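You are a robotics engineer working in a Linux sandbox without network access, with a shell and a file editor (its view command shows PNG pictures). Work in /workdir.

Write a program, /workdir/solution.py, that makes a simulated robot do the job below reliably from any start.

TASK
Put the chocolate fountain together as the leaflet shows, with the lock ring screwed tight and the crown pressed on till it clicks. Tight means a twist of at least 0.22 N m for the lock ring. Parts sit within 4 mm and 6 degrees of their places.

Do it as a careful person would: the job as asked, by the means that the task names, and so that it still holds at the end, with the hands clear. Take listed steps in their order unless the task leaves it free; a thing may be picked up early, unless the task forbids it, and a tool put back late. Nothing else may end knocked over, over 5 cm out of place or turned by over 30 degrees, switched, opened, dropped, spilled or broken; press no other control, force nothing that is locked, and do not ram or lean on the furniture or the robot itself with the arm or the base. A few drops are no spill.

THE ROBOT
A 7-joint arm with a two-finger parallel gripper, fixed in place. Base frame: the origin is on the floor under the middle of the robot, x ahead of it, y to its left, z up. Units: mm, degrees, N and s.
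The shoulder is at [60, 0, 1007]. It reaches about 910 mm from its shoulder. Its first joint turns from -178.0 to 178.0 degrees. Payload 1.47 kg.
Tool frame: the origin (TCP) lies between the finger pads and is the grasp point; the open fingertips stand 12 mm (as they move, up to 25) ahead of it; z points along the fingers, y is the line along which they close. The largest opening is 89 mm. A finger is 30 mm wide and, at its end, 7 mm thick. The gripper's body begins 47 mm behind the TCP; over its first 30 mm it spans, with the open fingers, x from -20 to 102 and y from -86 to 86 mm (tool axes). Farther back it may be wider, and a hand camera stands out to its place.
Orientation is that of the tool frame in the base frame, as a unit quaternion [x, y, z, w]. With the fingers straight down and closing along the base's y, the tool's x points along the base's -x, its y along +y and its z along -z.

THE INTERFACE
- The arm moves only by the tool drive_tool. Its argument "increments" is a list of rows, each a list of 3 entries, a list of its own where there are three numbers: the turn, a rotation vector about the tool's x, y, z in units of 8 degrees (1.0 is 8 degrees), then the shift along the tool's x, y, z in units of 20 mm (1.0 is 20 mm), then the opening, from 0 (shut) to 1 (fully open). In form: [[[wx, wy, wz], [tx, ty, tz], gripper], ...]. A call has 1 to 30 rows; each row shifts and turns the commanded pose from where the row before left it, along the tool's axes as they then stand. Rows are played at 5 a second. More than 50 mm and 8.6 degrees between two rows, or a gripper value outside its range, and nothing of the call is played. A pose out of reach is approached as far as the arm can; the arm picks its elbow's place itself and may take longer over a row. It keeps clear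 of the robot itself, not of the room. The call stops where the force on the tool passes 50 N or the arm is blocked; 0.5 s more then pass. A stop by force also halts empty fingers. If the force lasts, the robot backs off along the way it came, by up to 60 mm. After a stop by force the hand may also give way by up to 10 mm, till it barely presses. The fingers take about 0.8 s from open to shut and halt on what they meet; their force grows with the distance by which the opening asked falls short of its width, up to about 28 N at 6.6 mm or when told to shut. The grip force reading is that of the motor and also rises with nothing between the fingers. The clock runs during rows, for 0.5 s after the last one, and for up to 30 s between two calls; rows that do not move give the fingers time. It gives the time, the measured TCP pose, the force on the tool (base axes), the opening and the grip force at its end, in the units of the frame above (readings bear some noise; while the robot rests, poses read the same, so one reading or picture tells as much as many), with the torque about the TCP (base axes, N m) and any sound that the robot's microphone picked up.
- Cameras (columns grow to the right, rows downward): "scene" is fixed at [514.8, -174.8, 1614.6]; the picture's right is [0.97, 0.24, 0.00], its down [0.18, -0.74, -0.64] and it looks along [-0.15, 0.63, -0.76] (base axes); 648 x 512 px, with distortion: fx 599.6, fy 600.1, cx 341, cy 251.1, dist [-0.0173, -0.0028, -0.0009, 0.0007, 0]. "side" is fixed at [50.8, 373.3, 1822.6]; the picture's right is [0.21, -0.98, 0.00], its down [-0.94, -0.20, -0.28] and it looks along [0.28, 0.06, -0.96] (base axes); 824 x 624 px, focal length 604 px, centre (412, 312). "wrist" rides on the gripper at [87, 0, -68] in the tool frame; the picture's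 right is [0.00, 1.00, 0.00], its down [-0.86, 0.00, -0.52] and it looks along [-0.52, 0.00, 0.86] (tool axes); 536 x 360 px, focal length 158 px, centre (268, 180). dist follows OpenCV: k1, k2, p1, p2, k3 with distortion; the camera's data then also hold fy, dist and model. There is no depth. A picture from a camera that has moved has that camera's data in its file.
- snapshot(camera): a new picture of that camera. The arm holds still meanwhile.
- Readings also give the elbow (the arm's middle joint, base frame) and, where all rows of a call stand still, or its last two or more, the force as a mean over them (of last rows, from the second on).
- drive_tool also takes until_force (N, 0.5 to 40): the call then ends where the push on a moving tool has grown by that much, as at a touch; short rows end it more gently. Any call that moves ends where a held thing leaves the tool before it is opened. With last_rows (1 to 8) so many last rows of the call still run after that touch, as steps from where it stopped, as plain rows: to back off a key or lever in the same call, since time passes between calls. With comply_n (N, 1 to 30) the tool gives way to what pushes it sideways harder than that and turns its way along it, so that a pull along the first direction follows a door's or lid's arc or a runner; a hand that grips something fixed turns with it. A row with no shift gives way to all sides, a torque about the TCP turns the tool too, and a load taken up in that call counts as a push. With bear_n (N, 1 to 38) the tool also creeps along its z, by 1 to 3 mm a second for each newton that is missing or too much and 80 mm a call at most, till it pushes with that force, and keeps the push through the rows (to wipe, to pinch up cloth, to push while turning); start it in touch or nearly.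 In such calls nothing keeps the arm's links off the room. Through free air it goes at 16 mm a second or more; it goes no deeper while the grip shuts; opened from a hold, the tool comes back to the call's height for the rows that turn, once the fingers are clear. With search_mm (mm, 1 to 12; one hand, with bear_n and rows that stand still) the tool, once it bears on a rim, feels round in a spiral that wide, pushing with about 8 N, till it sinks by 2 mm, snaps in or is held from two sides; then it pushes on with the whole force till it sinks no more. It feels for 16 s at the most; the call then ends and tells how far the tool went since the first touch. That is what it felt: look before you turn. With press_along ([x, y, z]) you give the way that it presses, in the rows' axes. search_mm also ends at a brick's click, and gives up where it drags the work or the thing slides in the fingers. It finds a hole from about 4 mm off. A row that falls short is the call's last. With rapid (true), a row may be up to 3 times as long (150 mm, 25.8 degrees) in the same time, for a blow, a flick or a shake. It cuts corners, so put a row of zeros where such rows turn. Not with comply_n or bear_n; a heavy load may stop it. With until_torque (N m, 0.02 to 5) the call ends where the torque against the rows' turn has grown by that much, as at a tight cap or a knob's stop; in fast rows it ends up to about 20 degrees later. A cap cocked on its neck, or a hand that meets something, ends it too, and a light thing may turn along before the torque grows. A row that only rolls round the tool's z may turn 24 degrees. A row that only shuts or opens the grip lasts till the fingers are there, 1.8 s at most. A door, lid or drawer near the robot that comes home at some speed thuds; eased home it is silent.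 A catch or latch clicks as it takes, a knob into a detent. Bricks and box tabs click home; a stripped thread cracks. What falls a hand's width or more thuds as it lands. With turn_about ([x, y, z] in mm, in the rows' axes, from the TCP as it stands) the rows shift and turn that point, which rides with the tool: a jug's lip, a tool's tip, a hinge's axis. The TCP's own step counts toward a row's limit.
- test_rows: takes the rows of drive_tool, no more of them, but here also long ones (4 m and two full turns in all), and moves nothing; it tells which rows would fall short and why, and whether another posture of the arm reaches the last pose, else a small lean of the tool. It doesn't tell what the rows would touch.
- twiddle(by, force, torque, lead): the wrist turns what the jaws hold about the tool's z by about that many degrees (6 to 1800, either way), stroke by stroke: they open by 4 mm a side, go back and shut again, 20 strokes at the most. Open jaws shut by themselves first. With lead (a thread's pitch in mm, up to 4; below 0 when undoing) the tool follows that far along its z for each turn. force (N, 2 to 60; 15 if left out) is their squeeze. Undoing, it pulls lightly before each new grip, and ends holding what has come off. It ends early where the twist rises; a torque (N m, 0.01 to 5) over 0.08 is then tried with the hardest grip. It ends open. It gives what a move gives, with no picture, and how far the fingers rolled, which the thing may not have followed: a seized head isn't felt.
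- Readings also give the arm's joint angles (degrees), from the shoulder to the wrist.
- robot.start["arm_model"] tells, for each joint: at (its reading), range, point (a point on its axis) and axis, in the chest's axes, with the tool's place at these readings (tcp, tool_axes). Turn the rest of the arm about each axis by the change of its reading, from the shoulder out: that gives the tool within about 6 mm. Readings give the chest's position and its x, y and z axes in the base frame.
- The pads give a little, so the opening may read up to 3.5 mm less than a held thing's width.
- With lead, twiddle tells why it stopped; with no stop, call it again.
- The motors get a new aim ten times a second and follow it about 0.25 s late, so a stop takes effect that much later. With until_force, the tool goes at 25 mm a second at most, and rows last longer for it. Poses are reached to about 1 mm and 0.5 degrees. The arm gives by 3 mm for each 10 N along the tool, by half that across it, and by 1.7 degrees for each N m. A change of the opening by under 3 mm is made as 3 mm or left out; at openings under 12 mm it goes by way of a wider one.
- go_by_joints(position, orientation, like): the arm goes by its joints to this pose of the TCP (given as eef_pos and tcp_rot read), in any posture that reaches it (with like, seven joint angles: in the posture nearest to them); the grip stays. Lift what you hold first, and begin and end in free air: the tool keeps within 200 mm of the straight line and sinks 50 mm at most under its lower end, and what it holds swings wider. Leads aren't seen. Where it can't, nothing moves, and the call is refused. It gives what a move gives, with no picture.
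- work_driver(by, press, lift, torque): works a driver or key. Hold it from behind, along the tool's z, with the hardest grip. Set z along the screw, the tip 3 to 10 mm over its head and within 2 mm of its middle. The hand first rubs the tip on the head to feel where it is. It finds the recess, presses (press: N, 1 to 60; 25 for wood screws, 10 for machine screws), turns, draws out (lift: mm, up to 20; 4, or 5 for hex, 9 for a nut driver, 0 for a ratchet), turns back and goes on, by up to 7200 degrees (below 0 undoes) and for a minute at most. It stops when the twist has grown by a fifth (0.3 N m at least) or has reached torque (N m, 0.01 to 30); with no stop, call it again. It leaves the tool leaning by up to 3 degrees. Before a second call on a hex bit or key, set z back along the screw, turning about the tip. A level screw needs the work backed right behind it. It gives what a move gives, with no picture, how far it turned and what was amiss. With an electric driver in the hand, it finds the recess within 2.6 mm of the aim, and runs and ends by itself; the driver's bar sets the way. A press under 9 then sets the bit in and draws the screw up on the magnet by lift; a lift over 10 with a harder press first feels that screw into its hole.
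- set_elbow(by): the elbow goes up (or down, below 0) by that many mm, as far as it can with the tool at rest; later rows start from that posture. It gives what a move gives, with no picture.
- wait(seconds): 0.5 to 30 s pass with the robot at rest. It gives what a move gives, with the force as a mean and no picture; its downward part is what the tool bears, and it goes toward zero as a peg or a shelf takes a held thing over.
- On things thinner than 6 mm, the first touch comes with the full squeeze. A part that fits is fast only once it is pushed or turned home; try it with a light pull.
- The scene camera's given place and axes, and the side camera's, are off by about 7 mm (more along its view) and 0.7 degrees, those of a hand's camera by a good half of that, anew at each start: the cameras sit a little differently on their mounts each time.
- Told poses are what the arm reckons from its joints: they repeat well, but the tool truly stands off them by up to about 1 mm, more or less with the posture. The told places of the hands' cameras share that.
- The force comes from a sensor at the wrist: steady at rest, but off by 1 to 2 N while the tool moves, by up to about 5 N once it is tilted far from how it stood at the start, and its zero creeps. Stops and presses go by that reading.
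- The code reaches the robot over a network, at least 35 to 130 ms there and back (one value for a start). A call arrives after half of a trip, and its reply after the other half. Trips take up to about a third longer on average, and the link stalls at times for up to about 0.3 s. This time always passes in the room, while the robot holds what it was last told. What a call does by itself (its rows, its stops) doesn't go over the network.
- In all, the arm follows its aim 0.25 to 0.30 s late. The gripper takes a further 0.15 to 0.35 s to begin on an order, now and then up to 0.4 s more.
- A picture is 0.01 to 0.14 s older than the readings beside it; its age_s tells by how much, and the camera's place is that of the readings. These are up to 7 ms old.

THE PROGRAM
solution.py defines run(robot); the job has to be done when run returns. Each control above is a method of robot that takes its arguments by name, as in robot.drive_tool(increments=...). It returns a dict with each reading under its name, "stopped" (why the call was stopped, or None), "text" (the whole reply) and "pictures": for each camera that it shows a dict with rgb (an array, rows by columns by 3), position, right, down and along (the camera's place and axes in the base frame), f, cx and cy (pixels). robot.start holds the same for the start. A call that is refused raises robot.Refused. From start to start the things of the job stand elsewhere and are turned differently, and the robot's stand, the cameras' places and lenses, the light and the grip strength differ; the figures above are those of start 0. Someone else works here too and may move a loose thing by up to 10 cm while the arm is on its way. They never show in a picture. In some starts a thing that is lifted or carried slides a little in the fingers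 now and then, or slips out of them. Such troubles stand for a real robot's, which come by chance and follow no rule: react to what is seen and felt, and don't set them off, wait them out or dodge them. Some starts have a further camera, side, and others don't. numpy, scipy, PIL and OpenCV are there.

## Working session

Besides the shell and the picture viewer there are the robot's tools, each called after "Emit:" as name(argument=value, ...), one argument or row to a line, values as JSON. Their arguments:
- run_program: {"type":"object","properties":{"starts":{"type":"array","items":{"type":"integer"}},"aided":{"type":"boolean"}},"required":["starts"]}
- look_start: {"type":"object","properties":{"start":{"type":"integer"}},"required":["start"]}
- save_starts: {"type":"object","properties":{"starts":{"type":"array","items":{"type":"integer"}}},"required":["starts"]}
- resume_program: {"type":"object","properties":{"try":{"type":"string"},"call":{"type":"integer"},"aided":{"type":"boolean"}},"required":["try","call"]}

Start 0 reads:
t: 0.0
eef_pos: [43.6, 482.4, 1112.1]
tcp_rot: [0.0, 1.0, 0.0, 0.0]
ft_force: [0.0, -0.1, 0.1]
wrist_torque: [0.02, 0.0, 0.0]
width: 88.8
grasp_force: 0.1
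joint angles: [89.8, 1.6, 2.2, 91.2, -0.1, 87.2, -88.0]
elbow: [58.0, 61.0, 1298.2]
chest position: [0.0, 0.1, 1006.9]
chest axes: [[1.0, 0.0, 0.0], [0.0, 1.0, 0.0], [0.0, 0.0, 1.0]]
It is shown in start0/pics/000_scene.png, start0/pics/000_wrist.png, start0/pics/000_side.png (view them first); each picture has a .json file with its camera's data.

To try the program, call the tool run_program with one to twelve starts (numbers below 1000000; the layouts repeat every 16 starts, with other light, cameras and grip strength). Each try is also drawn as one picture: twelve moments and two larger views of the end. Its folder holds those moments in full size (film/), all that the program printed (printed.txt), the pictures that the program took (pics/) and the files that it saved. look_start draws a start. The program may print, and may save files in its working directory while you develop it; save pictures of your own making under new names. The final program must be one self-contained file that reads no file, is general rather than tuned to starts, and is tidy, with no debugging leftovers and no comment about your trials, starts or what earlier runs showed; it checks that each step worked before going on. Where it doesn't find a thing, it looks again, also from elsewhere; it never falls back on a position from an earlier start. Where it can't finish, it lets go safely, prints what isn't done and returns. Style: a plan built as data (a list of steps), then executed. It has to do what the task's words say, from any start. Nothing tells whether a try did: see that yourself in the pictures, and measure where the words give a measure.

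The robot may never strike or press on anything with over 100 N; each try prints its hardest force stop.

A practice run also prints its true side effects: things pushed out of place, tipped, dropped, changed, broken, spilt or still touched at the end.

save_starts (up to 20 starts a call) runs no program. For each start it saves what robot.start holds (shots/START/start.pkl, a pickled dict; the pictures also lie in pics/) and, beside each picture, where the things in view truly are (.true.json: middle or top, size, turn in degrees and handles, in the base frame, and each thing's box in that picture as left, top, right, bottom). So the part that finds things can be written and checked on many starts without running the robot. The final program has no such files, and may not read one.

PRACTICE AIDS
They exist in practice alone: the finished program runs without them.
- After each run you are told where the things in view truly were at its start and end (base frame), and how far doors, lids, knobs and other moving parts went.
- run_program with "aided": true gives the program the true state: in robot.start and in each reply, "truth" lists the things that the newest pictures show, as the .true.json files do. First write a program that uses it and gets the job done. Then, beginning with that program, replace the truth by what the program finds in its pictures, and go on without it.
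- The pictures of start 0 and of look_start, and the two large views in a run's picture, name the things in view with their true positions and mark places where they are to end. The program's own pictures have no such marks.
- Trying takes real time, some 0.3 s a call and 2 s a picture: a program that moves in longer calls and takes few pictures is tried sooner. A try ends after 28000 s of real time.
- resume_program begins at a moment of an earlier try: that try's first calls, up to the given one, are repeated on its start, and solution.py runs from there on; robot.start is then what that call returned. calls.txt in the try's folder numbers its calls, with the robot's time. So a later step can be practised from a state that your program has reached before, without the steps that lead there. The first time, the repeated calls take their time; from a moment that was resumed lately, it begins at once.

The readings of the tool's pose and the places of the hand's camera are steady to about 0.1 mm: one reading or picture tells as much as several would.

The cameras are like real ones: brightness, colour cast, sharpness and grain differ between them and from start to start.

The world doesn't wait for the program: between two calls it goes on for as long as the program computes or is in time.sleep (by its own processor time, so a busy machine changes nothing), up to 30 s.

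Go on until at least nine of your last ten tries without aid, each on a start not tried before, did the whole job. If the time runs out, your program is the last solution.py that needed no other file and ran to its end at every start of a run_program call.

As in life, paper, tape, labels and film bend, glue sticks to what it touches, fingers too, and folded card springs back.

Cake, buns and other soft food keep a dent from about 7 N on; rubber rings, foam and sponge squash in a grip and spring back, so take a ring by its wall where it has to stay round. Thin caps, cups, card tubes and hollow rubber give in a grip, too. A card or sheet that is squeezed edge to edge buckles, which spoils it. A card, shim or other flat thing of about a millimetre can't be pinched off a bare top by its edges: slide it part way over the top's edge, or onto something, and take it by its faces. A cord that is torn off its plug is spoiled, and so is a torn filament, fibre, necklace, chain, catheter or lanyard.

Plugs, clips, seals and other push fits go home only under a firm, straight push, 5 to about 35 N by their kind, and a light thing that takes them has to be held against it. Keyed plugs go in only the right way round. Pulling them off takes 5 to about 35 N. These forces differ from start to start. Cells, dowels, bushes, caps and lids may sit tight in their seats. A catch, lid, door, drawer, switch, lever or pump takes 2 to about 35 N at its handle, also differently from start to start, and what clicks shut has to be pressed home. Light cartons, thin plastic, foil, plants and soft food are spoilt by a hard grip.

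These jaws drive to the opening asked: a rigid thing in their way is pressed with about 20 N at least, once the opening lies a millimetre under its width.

```bash
cd /workdir; ls -laR . | head -50; cat start0/pics/*.json; nproc; free -g; python3 -c "import cv2, scipy, numpy, sys; print(cv2.__version__, scipy.__version__, numpy.__version__, sys.version)"
```

```text
.:
total 16
drwxr-xr-x  4 agent agent 4096 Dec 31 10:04 .
drwxr-xr-x 22 root  root  4096 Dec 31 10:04 ..
drwxr-xr-x  2 agent agent 4096 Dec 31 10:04 pics
drwxr-xr-x  3 agent agent 4096 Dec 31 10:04 start0

./pics:
total 8
drwxr-xr-x 2 agent agent 4096 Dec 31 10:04 .
drwxr-xr-x 4 agent agent 4096 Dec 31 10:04 ..

./start0:
total 12
drwxr-xr-x 3 agent agent 4096 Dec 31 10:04 .
drwxr-xr-x 4 agent agent 4096 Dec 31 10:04 ..
drwxr-xr-x 2 agent agent 4096 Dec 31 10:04 pics

./start0/pics:
total 1548
drwxr-xr-x 2 agent agent   4096 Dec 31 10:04 .
drwxr-xr-x 3 agent agent   4096 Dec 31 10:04 ..
-rw-r--r-- 1 agent agent    276 Jan  1  1970 000_scene.json
-rw-r--r-- 1 agent agent 501432 Jan  1  1970 000_scene.png
-rw-r--r-- 1 agent agent    193 Jan  1  1970 000_side.json
-rw-r--r-- 1 agent agent 760244 Jan  1  1970 000_side.png
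-rw-r--r-- 1 agent agent    191 Jan  1  1970 000_wrist.json
-rw-r--r-- 1 agent agent 297769 Jan  1  1970 000_wrist.png
{"position": [514.8, -174.8, 1614.6], "right": [0.9717, 0.2362, 0.0], "down": [0.1807, -0.7431, -0.6444], "along": [-0.1522, 0.6261, -0.7647], "f": 599.6, "cx": 341.0, "cy": 251.1, "fy": 600.1, "dist": [-0.0173, -0.0028, -0.0009, 0.0007, 0], "model": "radial", "age_s": 0.088}{"position": [50.8, 373.3, 1822.6], "right": [0.2117, -0.9773, 0.0], "down": [-0.937, -0.203, -0.2844], "along": [0.2779, 0.0602, -0.9587], "f": 603.7, "cx": 412.0, "cy": 312.0, "age_s": 0.079}{"position": [-44.0, 482.7, 1180.1], "right": [0.0001, 1.0, 0.0], "down": [0.8563, -0.0001, 0.5166], "along": [0.5166, -0.0001, -0.8563], "f": 158.0, "cx": 268.0, "cy": 180.0, "age_s": 0.099}2
               total        used        free      shared  buff/cache   available
Mem:               3           0           3           0           0           3
Swap:              0           0           0
4.12.0 1.16.1 2.3.5 3.13.15 (main, Aug  5 2026, 12:25:43) [GCC 15.3.0]
```

View /workdir/start0/pics/000_scene.png

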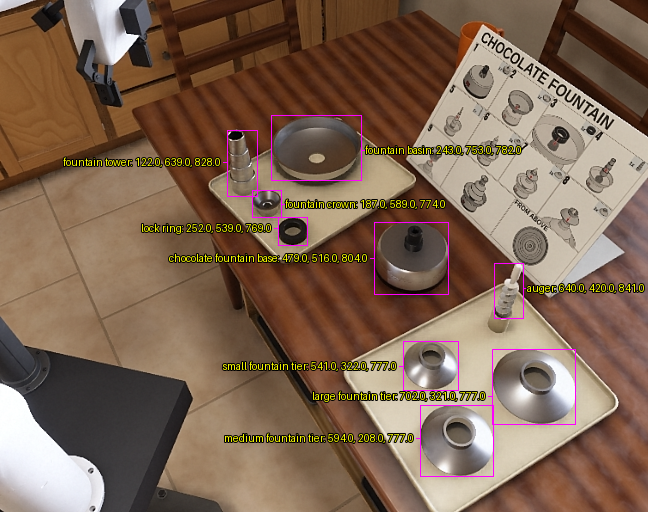

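View /workdir/start0/pics/000_wrist.png

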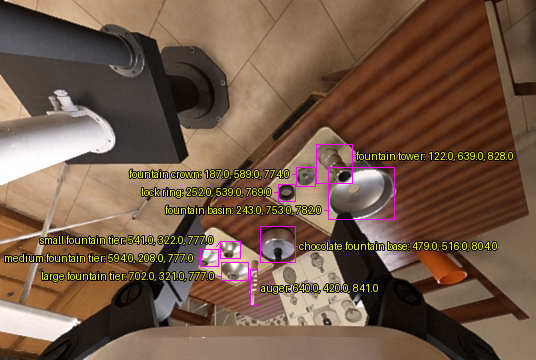

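View /workdir/start0/pics/000_side.png

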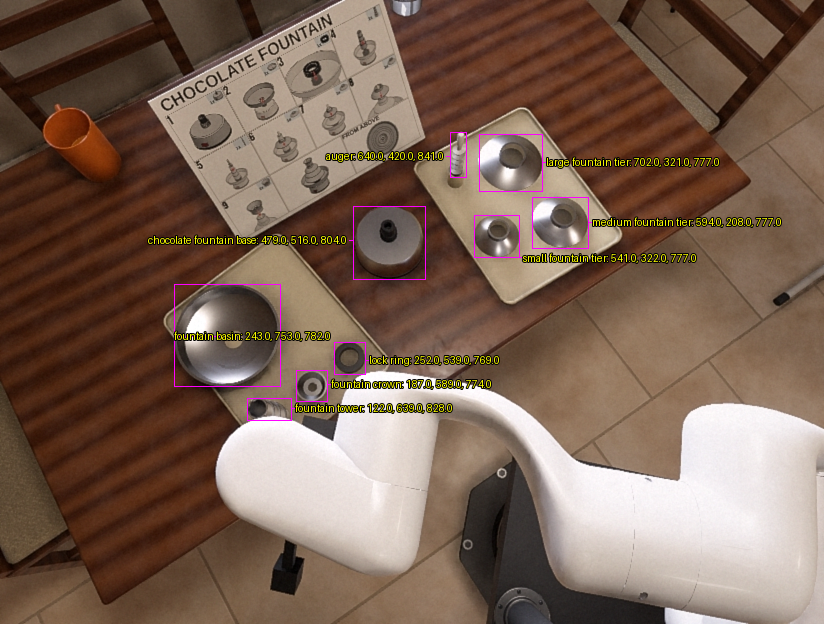

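Emit:
save_starts(
  starts=[0,1,2,3,4,5,6,7,8,9,10,11,12,13,14,15],
)

```text
shots/0: start.pkl, pics/000_scene.true.json, pics/000_wrist.true.json, pics/000_side.true.json
shots/1: start.pkl, pics/000_scene.true.json, pics/000_wrist.true.json, pics/000_side.true.json
shots/2: start.pkl, pics/000_scene.true.json, pics/000_wrist.true.json, pics/000_side.true.json
shots/3: start.pkl, pics/000_scene.true.json, pics/000_wrist.true.json, pics/000_side.true.json
shots/4: start.pkl, pics/000_scene.true.json, pics/000_wrist.true.json, pics/000_side.true.json
shots/5: start.pkl, pics/000_scene.true.json, pics/000_wrist.true.json, pics/000_side.true.json
shots/6: start.pkl, pics/000_scene.true.json, pics/000_wrist.true.json, pics/000_side.true.json
shots/7: start.pkl, pics/000_scene.true.json, pics/000_wrist.true.json, pics/000_side.true.json
shots/8: start.pkl, pics/000_scene.true.json, pics/000_wrist.true.json, pics/000_side.true.json
shots/9: start.pkl, pics/000_scene.true.json, pics/000_wrist.true.json, pics/000_side.true.json
shots/10: start.pkl, pics/000_scene.true.json, pics/000_wrist.true.json, pics/000_side.true.json
shots/11: start.pkl, pics/000_scene.true.json, pics/000_wrist.true.json, pics/000_side.true.json
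shots/12: start.pkl, pics/000_scene.true.json, pics/000_wrist.true.json, pics/000_side.true.json
shots/13: start.pkl, pics/000_scene.true.json, pics/000_wrist.true.json, pics/000_side.true.json
shots/14: start.pkl, pics/000_scene.true.json, pics/000_wrist.true.json, pics/000_side.true.json
shots/15: start.pkl, pics/000_scene.true.json, pics/000_wrist.true.json, pics/000_side.true.json
```

```bash
cd /workdir; ls -R shots/0; cat shots/0/pics/000_scene.true.json; echo; python3 -c "
import pickle
d=pickle.load(open('shots/0/start.pkl','rb'))
for k,v in d.items():
    if k=='pictures':
        for c,p in v.items():
            print(c,{a:(b if a!='rgb' else b.shape) for a,b in p.items()})
    else: print(k,repr(v))
"
```

```text
shots/0:
pics
start.pkl

shots/0/pics:
000_scene.json
000_scene.png
000_scene.true.json
000_side.json
000_side.png
000_side.true.json
000_wrist.json
000_wrist.png
000_wrist.true.json
{"time_s": 0.0, "things": [{"name": "chocolate fountain base", "centre": [479.0, 516.0, 804.0], "size": [132.0, 132.0, 98.0], "yaw": -164.0, "tilt": 0, "foot_top_z": [755.0, 853.0], "box": [374, 222, 448, 294]}, {"name": "fountain basin", "centre": [243.0, 753.0, 782.0], "size": [181.0, 181.0, 42.0], "yaw": 31.0, "tilt": 0, "foot_top_z": [761.0, 803.0], "box": [271, 115, 361, 180]}, {"name": "fountain tower", "centre": [122.0, 639.0, 828.0], "size": [50.0, 50.0, 134.0], "yaw": -38.0, "tilt": 0, "foot_top_z": [761.0, 895.0], "box": [227, 130, 257, 196]}, {"name": "auger", "centre": [640.0, 420.0, 841.0], "size": [24.0, 24.0, 160.0], "yaw": -47.0, "tilt": 0, "foot_top_z": [761.0, 921.0], "box": [494, 263, 523, 318]}, {"name": "large fountain tier", "centre": [702.0, 321.0, 777.0], "size": [126.0, 126.0, 32.0], "yaw": -47.0, "tilt": 0, "foot_top_z": [761.0, 793.0], "box":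 [492, 349, 575, 424]}, {"name": "medium fountain tier", "centre": [594.0, 208.0, 777.0], "size": [106.0, 106.0, 32.0], "yaw": -47.0, "tilt": 0, "foot_top_z": [761.0, 793.0], "box": [420, 405, 493, 476]}, {"name": "small fountain tier", "centre": [541.0, 322.0, 777.0], "size": [86.0, 86.0, 32.0], "yaw": -47.0, "tilt": 0, "foot_top_z": [761.0, 793.0], "box": [403, 341, 458, 390]}, {"name": "lock ring", "centre": [252.0, 539.0, 769.0], "size": [54.0, 54.0, 16.0], "yaw": -38.0, "tilt": 0, "foot_top_z": [761.0, 777.0], "box": [278, 217, 307, 245]}, {"name": "fountain crown", "centre": [187.0, 589.0, 774.0], "size": [54.0, 54.0, 27.0], "yaw": -38.0, "tilt": 0, "foot_top_z": [761.0, 788.0], "box": [252, 190, 281, 217]}]}
stopped None
text 't: 0.0\neef_pos: [43.6, 482.4, 1112.1]\ntcp_rot: [0.0, 1.0, 0.0, 0.0]\nft_force: [0.0, -0.1, 0.1]\nwrist_torque: [0.02, 0.0, 0.0]\nwidth: 88.8\ngrasp_force: 0.1\njoint angles: [89.8, 1.6, 2.2, 91.2, -0.1, 87.2, -88.0]\nelbow: [58.0, 61.0, 1298.2]\nchest position: [0.0, 0.1, 1006.9]\nchest axes: [[1.0, 0.0, 0.0], [0.0, 1.0, 0.0], [0.0, 0.0, 1.0]]'
t 0.0
eef_pos [43.6, 482.4, 1112.1]
tcp_rot [0.0, 1.0, 0.0, 0.0]
ft_force [0.0, -0.1, 0.1]
wrist_torque [0.02, 0.0, 0.0]
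width 88.8
grasp_force 0.1
joint angles [89.8, 1.6, 2.2, 91.2, -0.1, 87.2, -88.0]
elbow [58.0, 61.0, 1298.2]
chest position [0.0, 0.1, 1006.9]
chest axes [[1.0, 0.0, 0.0], [0.0, 1.0, 0.0], [0.0, 0.0, 1.0]]
scene {'position': array([ 514.8, -174.8, 1614.6]), 'right': array([0.9717, 0.2362, 0.    ]), 'down': array([ 0.1807, -0.7431, -0.6444]), 'along': array([-0.1522,  0.6261, -0.7647]), 'f': 599.6, 'cx': 341.0, 'cy': 251.1, 'fy': 600.1, 'dist': array([-0.0173, -0.0028, -0.0009,  0.0007,  0.    ]), 'model': 'radial', 'age_s': 0.088, 'rgb': (512, 648, 3)}
wrist {'position': array([ -44. ,  482.7, 1180.1]), 'right': array([1.e-04, 1.e+00, 0.e+00]), 'down': array([ 8.563e-01, -1.000e-04,  5.166e-01]), 'along': array([ 5.166e-01, -1.000e-04, -8.563e-01]), 'f': 158.0, 'cx': 268.0, 'cy': 180.0, 'age_s': 0.099, 'rgb': (360, 536, 3)}
side {'position': array([  50.8,  373.3, 1822.6]), 'right': array([ 0.2117, -0.9773,  0.    ]), 'down': array([-0.937 , -0.203 , -0.2844]), 'along': array([ 0.2779,  0.0602, -0.9587]), 'f': 603.7, 'cx': 412.0, 'cy': 312.0, 'age_s': 0.079, 'rgb': (624, 824, 3)}
arm_model {'at': [89.84, 1.63, 2.15, 91.22, -0.09, 87.16, -87.98], 'range': [[-175.0, 175.0], [-116.0, 118.0], [-175.0, 175.0], [-3.0, 181.0], [-175.0, 175.0], [-95.0, 178.0], [-175.0, 175.0]], 'point': [[60.0, 0.0, 0.0], [60.0, 0.0, 0.0], [60.0, 8.3, 292.9], [58.2, 60.8, 291.4], [46.2, 406.5, 351.8], [46.2, 406.5, 351.8], [43.6, 482.4, 254.8]], 'axis': [[0.0, 0.0, 1.0], [-1.0, 0.0027, 0.0], [0.0001, 0.0285, 0.9996], [-0.9994, -0.0348, 0.0011], [-0.0349, 0.9982, -0.0497], [-0.9994, -0.0349, -0.0005], [0.0005, -0.0001, -1.0]], 'slides': [False, False, False, False, False, False, False], 'tcp': [43.7, 482.4, 105.0], 'tool_axes': [[-1.0, 0.0003, -0.0005], [0.0003, 1.0, -0.0001], [0.0005, -0.0001, -1.0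]]}
```

```bash
cd /workdir; mkdir -p tmp; python3 -c "
import pickle,cv2,numpy as np
for cam in ['scene','side']:
  for g in range(2):
    ims=[]
    for s in range(g*8,g*8+8):
        d=pickle.load(open(f'shots/{s}/start.pkl','rb'))
        im=d['pictures'][cam]['rgb'][:,:,::-1]
        print(s,cam,im.shape,d['pictures'][cam]['f'],d['pictures'][cam]['position'],d['pictures']['wrist']['f'],d['pictures']['wrist']['rgb'].shape, d['pictures']['wrist'].get('dist'))
        im=cv2.resize(im,(500,390),interpolation=cv2.INTER_AREA).copy()
        cv2.putText(im,str(s),(5,25),0,1,(0,255,255),2)
        ims.append(im)
    cv2.imwrite(f'tmp/{cam}{g}.png',np.vstack([np.hstack(ims[:4]),np.hstack(ims[4:])]))
"
```

```text
0 scene (512, 648, 3) 599.6 [ 514.8 -174.8 1614.6] 158.0 (360, 536, 3) None
1 scene (512, 648, 3) 611.8 [ 160.2  877.2 1421.1] 158.0 (360, 536, 3) None
2 scene (512, 648, 3) 583.5 [ 222.7  700.  1643.2] 158.0 (360, 536, 3) None
3 scene (512, 648, 3) 700.6 [-824.8  723.3 2045.2] 158.0 (360, 536, 3) None
4 scene (512, 648, 3) 683.7 [ 398.1 -309.5 1446.3] 158.0 (360, 536, 3) None
5 scene (512, 648, 3) 673.1 [ 415.2 -504.8 1393.1] 158.0 (360, 536, 3) None
6 scene (512, 648, 3) 700.6 [-416.5  511.2 1920.6] 158.0 (360, 536, 3) None
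7 scene (512, 648, 3) 700.6 [-718.9  536.8 1618.3] 158.0 (360, 536, 3) None
8 scene (512, 648, 3) 614.2 [ 659.4 -439.1 1387. ] 158.0 (360, 536, 3) None
9 scene (512, 648, 3) 622.1 [-353.4  787.7 1442.2] 158.0 (360, 536, 3) None
10 scene (512, 648, 3) 699.8 [ 402.9 -152.3 1674.6] 158.0 (360, 536, 3) None
11 scene (512, 648, 3) 552.7 [ 665.9 -259.1 1589.8] 158.0 (360, 536, 3) None
12 scene (512, 648, 3) 656.3 [-159.4 -601.9 1485.4] 158.0 (360, 536, 3) None
13 scene (512, 648, 3) 627.5 [-450.1  634.2 1477.2] 158.0 (360, 536, 3) None
14 scene (512, 648, 3) 700.6 [-965.2  900.1 1968.1] 158.0 (360, 536, 3) None
15 scene (512, 648, 3) 618.7 [ 371.5  -96.2 1706.6] 158.0 (360, 536, 3) None
0 side (624, 824, 3) 603.7 [  50.8  373.3 1822.6] 158.0 (360, 536, 3) None
1 side (624, 824, 3) 767.2 [ 218.9  158.2 1868.2] 158.0 (360, 536, 3) None
2 side (624, 824, 3) 740.5 [ 120.6   70.8 1849.6] 158.0 (360, 536, 3) None
3 side (624, 824, 3) 522.0 [  54.2  299.5 1816.3] 158.0 (360, 536, 3) None
4 side (624, 824, 3) 857.2 [  78.9  105.8 2137.8] 158.0 (360, 536, 3) None
5 side (624, 824, 3) 757.0 [ 162.6  203.1 1863.2] 158.0 (360, 536, 3) None
6 side (624, 824, 3) 857.2 [ 439.3 -182.8 2133.8] 158.0 (360, 536, 3) None
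7 side (624, 824, 3) 514.5 [ -32.1  327.9 1799.2] 158.0 (360, 536, 3) None
8 side (624, 824, 3) 857.2 [ 151.3  -83.4 2144.1] 158.0 (360, 536, 3) None
9 side (624, 824, 3) 857.2 [ -91.5  260.6 2140.2] 158.0 (360, 536, 3) None
10 side (624, 824, 3) 799.9 [ 152.2  346.2 1890.1] 158.0 (360, 536, 3) None
11 side (624, 824, 3) 857.2 [ 286.5  433.4 2214. ] 158.0 (360, 536, 3) None
12 side (624, 824, 3) 533.3 [ 181.5  100.5 1862.7] 158.0 (360, 536, 3) None
13 side (624, 824, 3) 857.2 [  66.   -29.4 2147.4] 158.0 (360, 536, 3) None
14 side (624, 824, 3) 500.4 [9.0000e-01 4.3420e+02 1.8405e+03] 158.0 (360, 536, 3) None
15 side (624, 824, 3) 857.2 [ -23.7  341.2 2181.7] 158.0 (360, 536, 3) None
```

View /workdir/tmp/scene0.png

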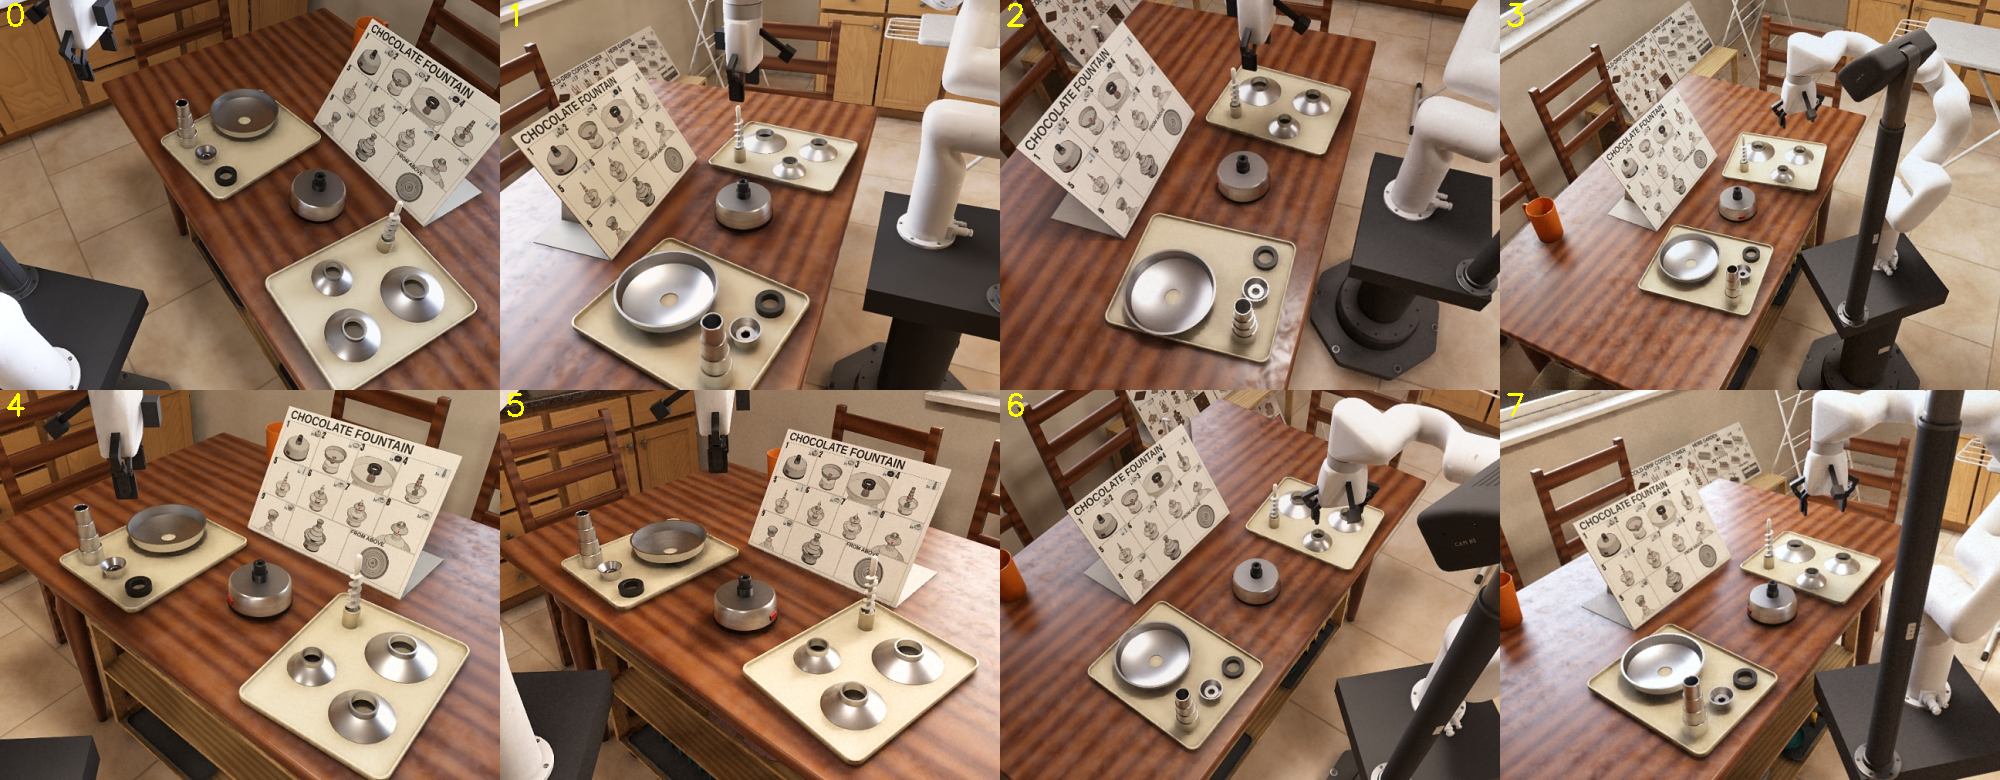

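View /workdir/tmp/scene1.png

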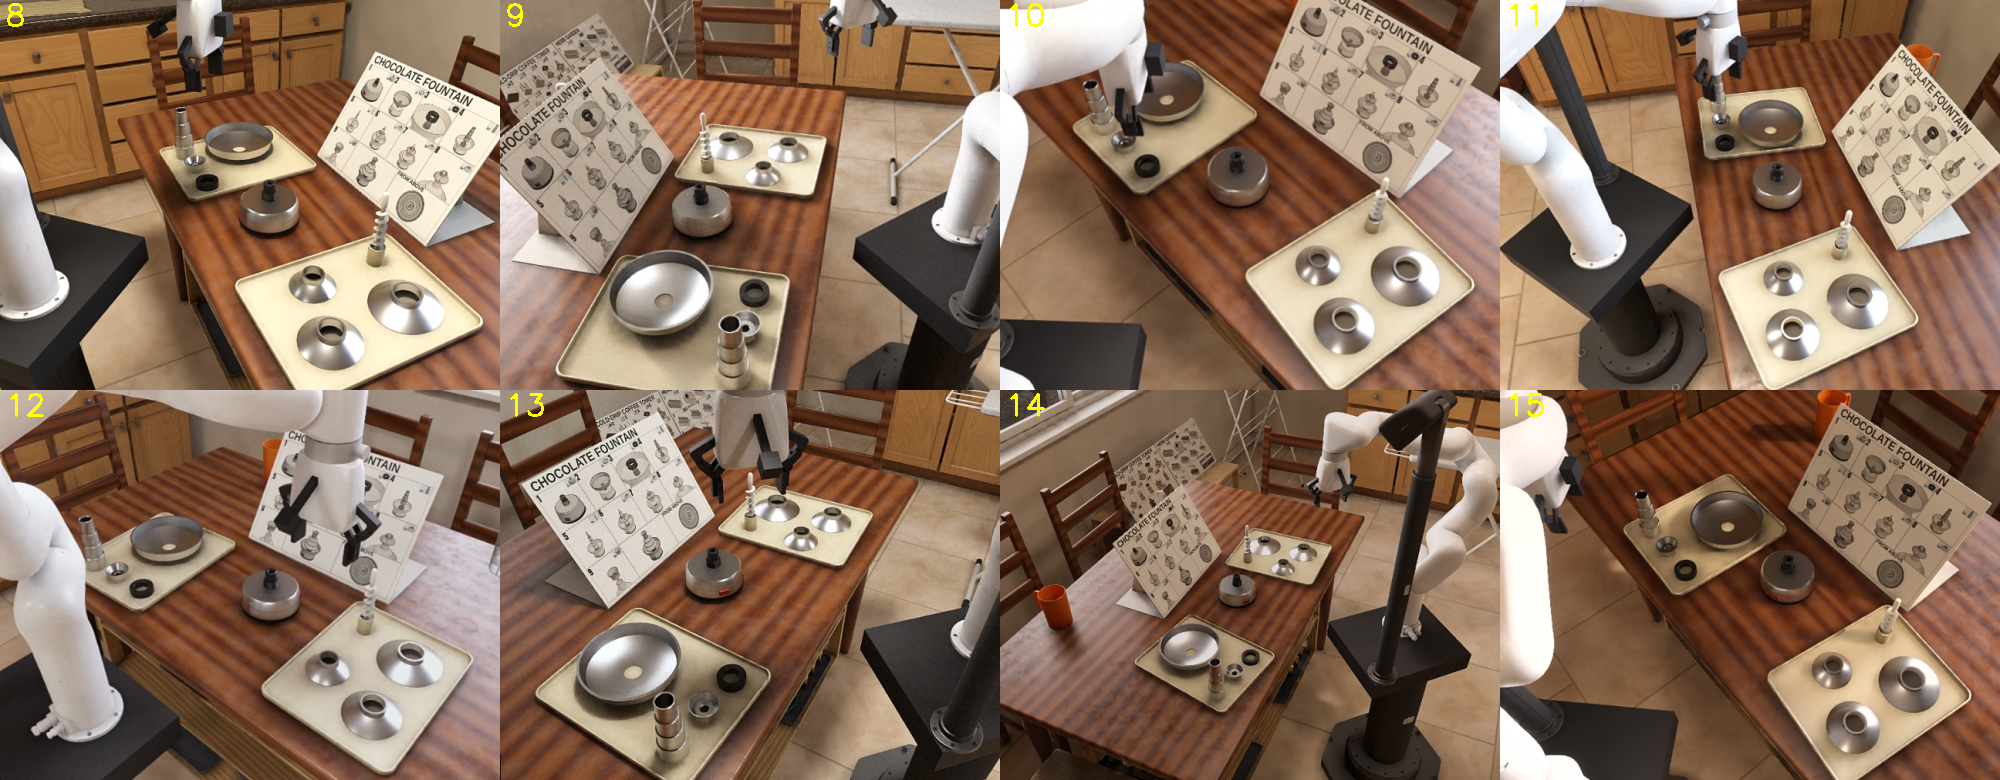

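View /workdir/tmp/side0.png

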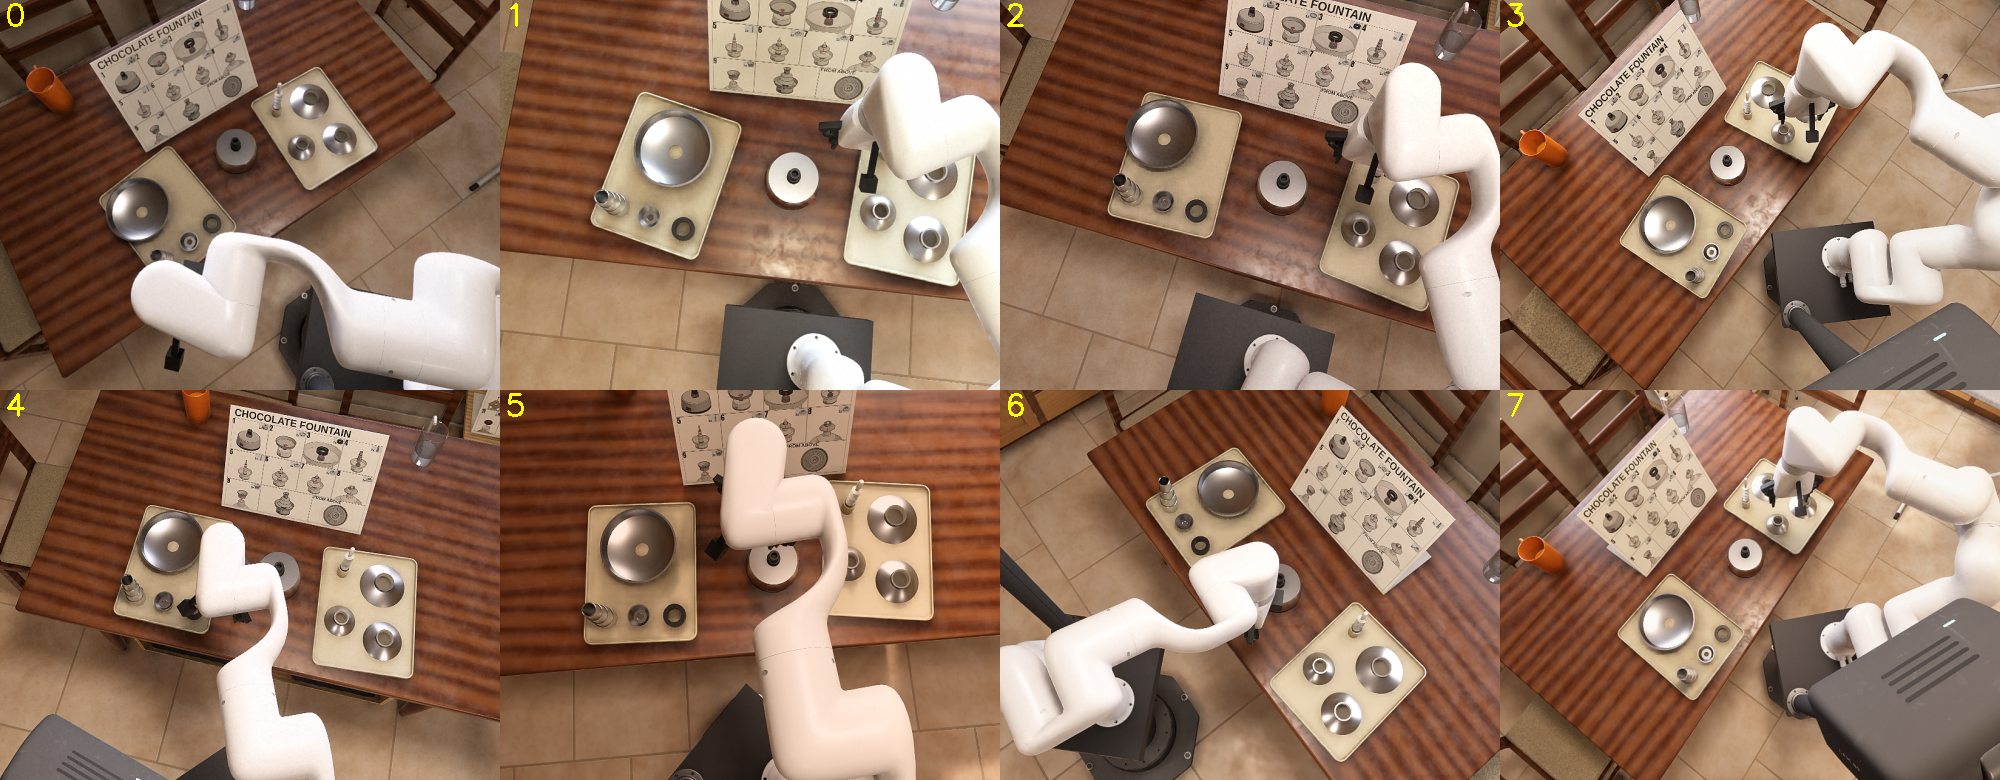

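View /workdir/tmp/side1.png

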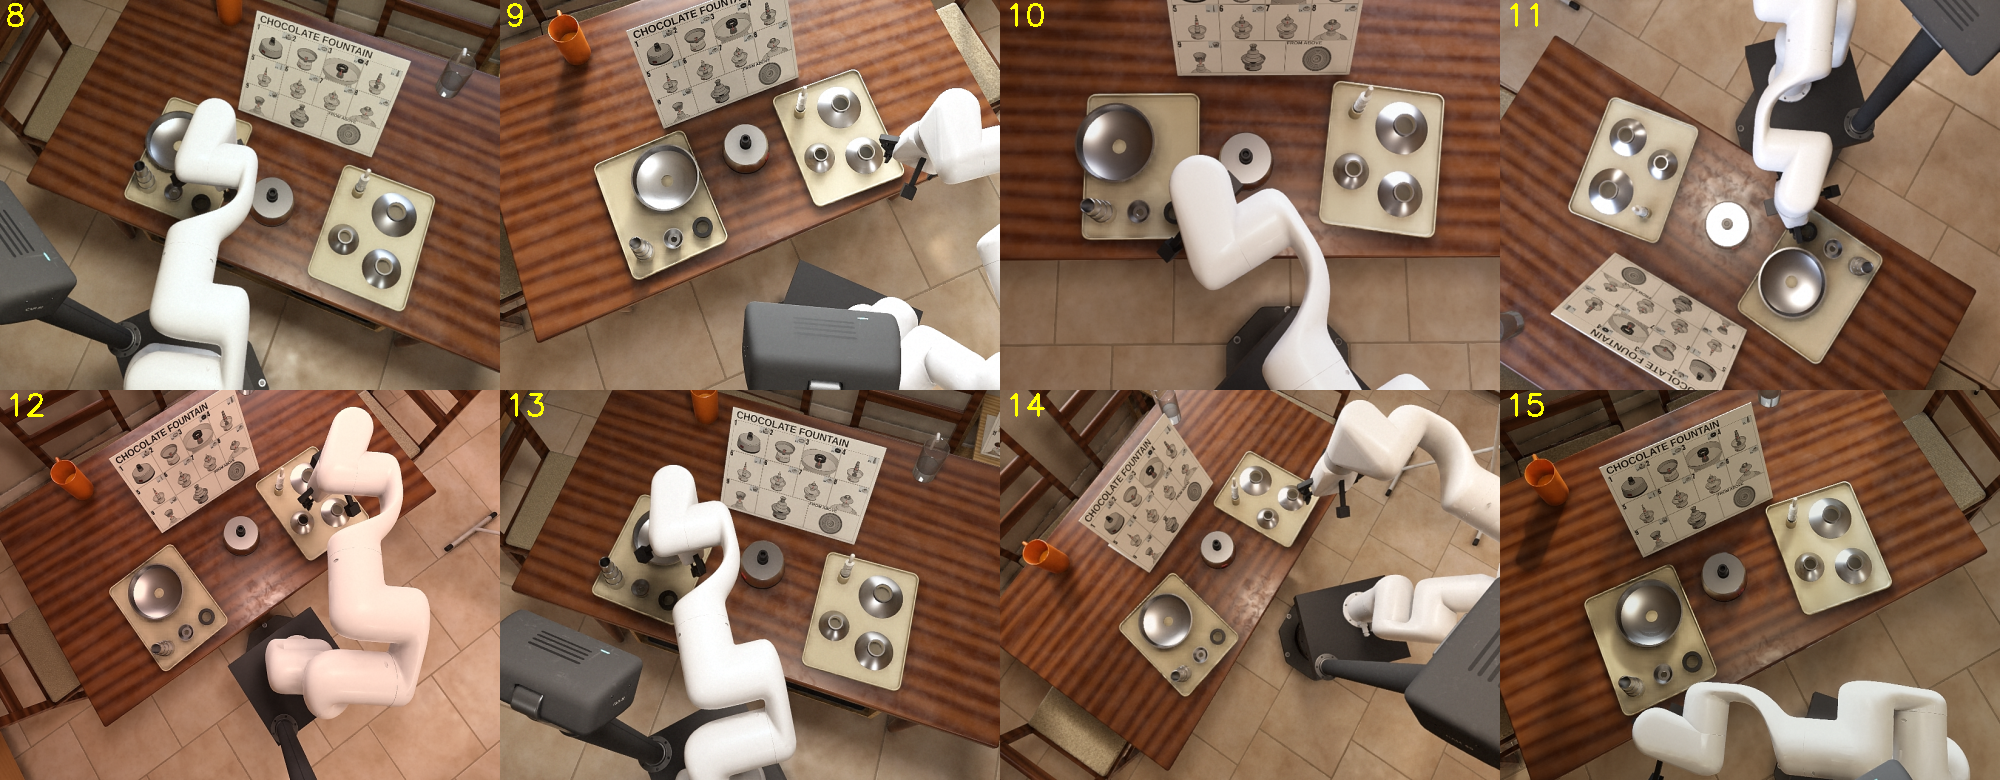

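```bash
cd /workdir; python3 -c "
import pickle,json,numpy as np,glob
for s in range(16):
    d=pickle.load(open(f'shots/{s}/start.pkl','rb'))
    T={}
    for f in glob.glob(f'shots/{s}/pics/*.true.json'):
        for t in json.load(open(f))['things']: T[t['name']]=t
    print(s,d['eef_pos'],d['tcp_rot'],d['joint angles'],d['chest position'])
    print('   ',' '.join('%s:%d,%d,%d(r%d)'%(n.replace('fountain ','').replace('chocolate ','')[:5],*t['centre'],np.hypot(t['centre'][0]-60,t['centre'][1])) for n,t in T.items()))
    if s in(0,5,9): print({n:(t['size'],t['foot_top_z']) for n,t in T.items()})
"
python3 -c "
import pickle,cv2,numpy as np
d=pickle.load(open('/workdir/shots/2/start.pkl','rb'))
im=d['pictures']['side']['rgb'][:,:,::-1]
a=cv2.resize(im[0:220,350:700],None,fx=4,fy=4,interpolation=cv2.INTER_CUBIC)
cv2.imwrite('/workdir/tmp/leaf.png',a)
"
```

```text
0 [43.6, 482.4, 1112.1] [0.0, 1.0, 0.0, 0.0] [89.8, 1.6, 2.2, 91.2, -0.1, 87.2, -88.0] [0.0, 0.1, 1006.9]
    base:479,516,804(r664) basin:243,753,782(r774) tower:122,639,828(r642) auger:640,420,841(r716) large:702,321,777(r717) mediu:594,208,777(r573) small:541,322,777(r578) lock :252,539,769(r572) crown:187,589,774(r602)
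{'chocolate fountain base': ([132.0, 132.0, 98.0], [755.0, 853.0]), 'fountain basin': ([181.0, 181.0, 42.0], [761.0, 803.0]), 'fountain tower': ([50.0, 50.0, 134.0], [761.0, 895.0]), 'auger': ([24.0, 24.0, 160.0], [761.0, 921.0]), 'large fountain tier': ([126.0, 126.0, 32.0], [761.0, 793.0]), 'medium fountain tier': ([106.0, 106.0, 32.0], [761.0, 793.0]), 'small fountain tier': ([86.0, 86.0, 32.0], [761.0, 793.0]), 'lock ring': ([54.0, 54.0, 16.0], [761.0, 777.0]), 'fountain crown': ([54.0, 54.0, 27.0], [761.0, 788.0])}
1 [485.7, -14.5, 1026.8] [-0.001, 1.0, 0.0, 0.001] [83.6, -38.6, -66.2, 115.7, -35.1, 83.5, -152.5] [-0.2, -0.1, 1007.1]
    base:458,88,804(r407) basin:501,374,782(r578) tower:359,491,828(r574) auger:547,-132,841(r504) large:513,-244,777(r514) mediu:357,-237,777(r379) small:408,-121,777(r368) lock :322,331,769(r422) crown:340,411,774(r497) tier :440,-195,778(r427) leafl:760,100,888(r707)
2 [465.1, -58.7, 1047.6] [0.001, 1.0, -0.001, 0.001] [77.9, -44.7, -61.5, 115.2, -38.3, 90.0, -154.6] [0.1, -0.1, 1007.1]
    base:458,81,804(r406) basin:502,409,782(r602) tower:338,434,828(r515) auger:551,-136,841(r509) large:519,-249,777(r522) mediu:363,-244,777(r389) small:412,-128,777(r374) lock :345,270,769(r392) crown:341,352,774(r450) tier :445,-201,778(r434) leafl:760,100,888(r707)
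3 [413.9, 133.0, 1060.2] [0.0, 1.0, 0.0, 0.0] [85.8, -34.7, -49.1, 120.0, -25.6, 84.9, -135.2] [-0.2, 0.1, 1007.1]
    base:395,341,804(r478) basin:220,552,782(r574) tower:54,472,828(r472) auger:574,255,841(r573) large:656,172,777(r620) mediu:575,38,777(r516) small:498,137,777(r458) lock :184,372,769(r392) crown:119,422,774(r426) tier :579,130,778(r535)
4 [244.9, 440.9, 1078.1] [0.0, 1.0, 0.0, 0.0] [65.6, -0.1, 1.7, 98.8, 0.0, 81.3, -112.7] [0.1, 0.0, 1006.8]
    base:443,514,804(r641) basin:240,756,782(r777) tower:80,677,828(r677) auger:610,430,841(r698) large:682,338,777(r707) mediu:587,214,777(r568) small:522,321,777(r562) lock :196,561,769(r577) crown:138,619,774(r623) basin:216,696,763(r713)
5 [377.2, 378.3, 1087.1] [0.0, 1.0, 0.0, 0.0] [49.5, 3.1, 0.5, 93.6, 0.0, 83.2, -130.0] [0.1, 0.1, 1007.0]
    base:416,346,804(r496) basin:235,619,782(r643) tower:58,568,828(r568) auger:650,295,841(r659) large:703,190,777(r670) mediu:585,88,777(r532) small:542,206,777(r524) lock :169,447,769(r460) crown:114,507,774(r509) leafl:643,573,888(r817) basin:195,582,763(r597)
{'chocolate fountain base': ([132.0, 132.0, 98.0], [755.0, 853.0]), 'fountain basin': ([181.0, 181.0, 42.0], [761.0, 803.0]), 'fountain tower': ([50.0, 50.0, 134.0], [761.0, 895.0]), 'auger': ([24.0, 24.0, 160.0], [761.0, 921.0]), 'large fountain tier': ([126.0, 126.0, 32.0], [761.0, 793.0]), 'medium fountain tier': ([106.0, 106.0, 32.0], [761.0, 793.0]), 'small fountain tier': ([86.0, 86.0, 32.0], [761.0, 793.0]), 'lock ring': ([54.0, 54.0, 16.0], [761.0, 777.0]), 'fountain crown': ([54.0, 54.0, 27.0], [761.0, 788.0]), 'chocolate fountain leaflet': ([420.0, 193.0, 265.0], [755.0, 1020.0]), 'fountain basin tray': ([270.0, 340.0, 16.0], [755.0, 771.0])}
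6 [414.4, 183.0, 1052.7] [0.0, 1.0, 0.0, 0.0] [70.2, -20.0, -36.3, 118.6, -12.0, 78.0, -141.9] [0.1, -0.1, 1006.9]
    base:464,359,804(r540) basin:279,640,782(r676) tower:111,578,828(r580) auger:683,267,841(r677) large:757,176,777(r718) mediu:664,50,777(r606) small:597,156,777(r559) lock :225,459,769(r487) crown:168,518,774(r529) tier :676,142,778(r632)
7 [447.2, 122.8, 1021.9] [0.001, 1.0, 0.0, 0.0] [93.0, -34.7, -60.2, 120.7, -30.2, 79.9, -136.2] [-0.0, -0.1, 1007.0]
    base:391,263,804(r422) basin:217,553,782(r574) tower:39,503,828(r503) auger:606,223,841(r589) large:670,125,777(r622) mediu:566,9,777(r506) small:509,121,777(r465) lock :150,381,769(r391) crown:94,442,774(r443) tier :586,99,778(r535)
8 [267.2, 348.6, 1064.9] [0.0, 1.0, 0.0, 0.0] [59.2, -14.3, 0.1, 115.8, 0.0, 78.6, -120.8] [-0.1, 0.1, 1007.1]
    base:398,344,804(r482) basin:221,611,782(r631) tower:98,533,828(r534) auger:635,275,841(r637) large:700,178,777(r664) mediu:597,61,777(r540) small:539,173,777(r509) lock :216,419,769(r447) crown:157,476,774(r485) basin:234,555,763(r581)
9 [383.3, 78.9, 1070.1] [0.0, 1.0, 0.0, 0.0] [67.2, -39.1, -37.6, 125.5, -22.6, 87.5, -142.7] [-0.0, 0.1, 1006.8]
    base:378,465,804(r563) basin:215,632,782(r650) tower:17,602,828(r603) auger:539,367,841(r603) large:601,268,777(r603) mediu:494,154,777(r460) small:440,267,777(r464) lock :136,489,769(r494) crown:76,546,774(r546) tier :517,244,778(r518)
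{'chocolate fountain base': ([132.0, 132.0, 98.0], [755.0, 853.0]), 'fountain basin': ([181.0, 181.0, 42.0], [761.0, 803.0]), 'fountain tower': ([50.0, 50.0, 134.0], [761.0, 895.0]), 'auger': ([24.0, 24.0, 160.0], [761.0, 921.0]), 'large fountain tier': ([126.0, 126.0, 32.0], [761.0, 793.0]), 'medium fountain tier': ([106.0, 106.0, 32.0], [761.0, 793.0]), 'small fountain tier': ([86.0, 86.0, 32.0], [761.0, 793.0]), 'lock ring': ([54.0, 54.0, 16.0], [761.0, 777.0]), 'fountain crown': ([54.0, 54.0, 27.0], [761.0, 788.0]), 'fountain tier tray': ([270.0, 340.0, 46.0], [755.0, 801.0])}
10 [179.3, 456.3, 1053.4] [0.0, 1.0, 0.0, 0.0] [74.5, -1.5, 0.9, 104.5, 0.0, 77.0, -104.6] [-0.2, -0.1, 1007.0]
    base:323,526,804(r588) basin:137,768,782(r771) tower:9,677,828(r678) auger:593,423,841(r680) large:644,318,777(r664) mediu:526,216,777(r513) small:484,335,777(r540) lock :125,561,769(r564) crown:67,619,774(r619) basin:145,697,763(r702)
11 [183.0, 360.1, 1029.5] [0.0, 1.0, 0.0, 0.0] [72.1, -19.0, -0.8, 125.8, -0.3, 73.2, -108.6] [0.0, 0.2, 1007.2]
    base:332,354,804(r446) basin:200,543,782(r560) tower:14,547,828(r548) auger:546,266,841(r554) large:629,183,777(r597) mediu:549,48,777(r491) small:472,147,777(r437) lock :123,425,769(r429) crown:68,486,774(r486) basin:150,559,763(r566)
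12 [384.1, -258.8, 1060.2] [-0.001, 1.0, -0.001, 0.001] [-35.6, -12.7, -2.7, 115.0, -0.6, 77.5, 141.8] [-0.2, -0.1, 1007.1]
    base:493,-66,804(r438) basin:493,276,782(r513) tower:324,347,828(r436) auger:554,-269,841(r562) large:532,-384,777(r608) mediu:376,-394,777(r505) small:414,-274,777(r447) lock :334,183,769(r329) crown:329,265,774(r377) tier :454,-344,778(r523)
13 [173.4, 459.4, 1111.9] [0.0, 1.0, 0.0, 0.001] [75.9, -0.4, 0.3, 93.6, -0.1, 86.7, -103.8] [-0.3, 0.1, 1006.9]
    base:377,487,804(r581) basin:163,689,782(r696) tower:-15,641,828(r645) auger:567,350,841(r616) large:636,255,777(r629) mediu:537,134,777(r495) small:475,244,777(r481) lock :94,518,769(r519) crown:40,579,774(r579) basin:122,653,763(r655)
14 [355.2, 142.2, 1091.0] [0.0, 1.0, 0.0, 0.0] [64.7, -34.0, -27.6, 123.1, -15.0, 87.9, -138.1] [0.0, 0.2, 1007.1]
    base:378,461,804(r560) basin:169,684,782(r692) tower:-13,658,828(r662) auger:556,357,841(r611) large:625,262,777(r622) mediu:525,142,777(r486) small:464,252,777(r476) lock :80,522,769(r522) crown:33,590,774(r590) tier :542,233,778(r535)
15 [-51.6, 492.4, 1038.8] [0.001, 1.0, 0.002, 0.0] [102.2, 4.8, 0.6, 99.4, -0.1, 75.6, -77.1] [0.0, 0.1, 1006.9]
    base:374,549,804(r632) basin:211,707,782(r722) tower:18,676,828(r677) auger:592,417,841(r675) large:644,312,777(r662) mediu:526,210,777(r511) small:483,328,777(r535) lock :129,555,769(r559) crown:74,616,774(r616) basin:155,690,763(r696)
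```

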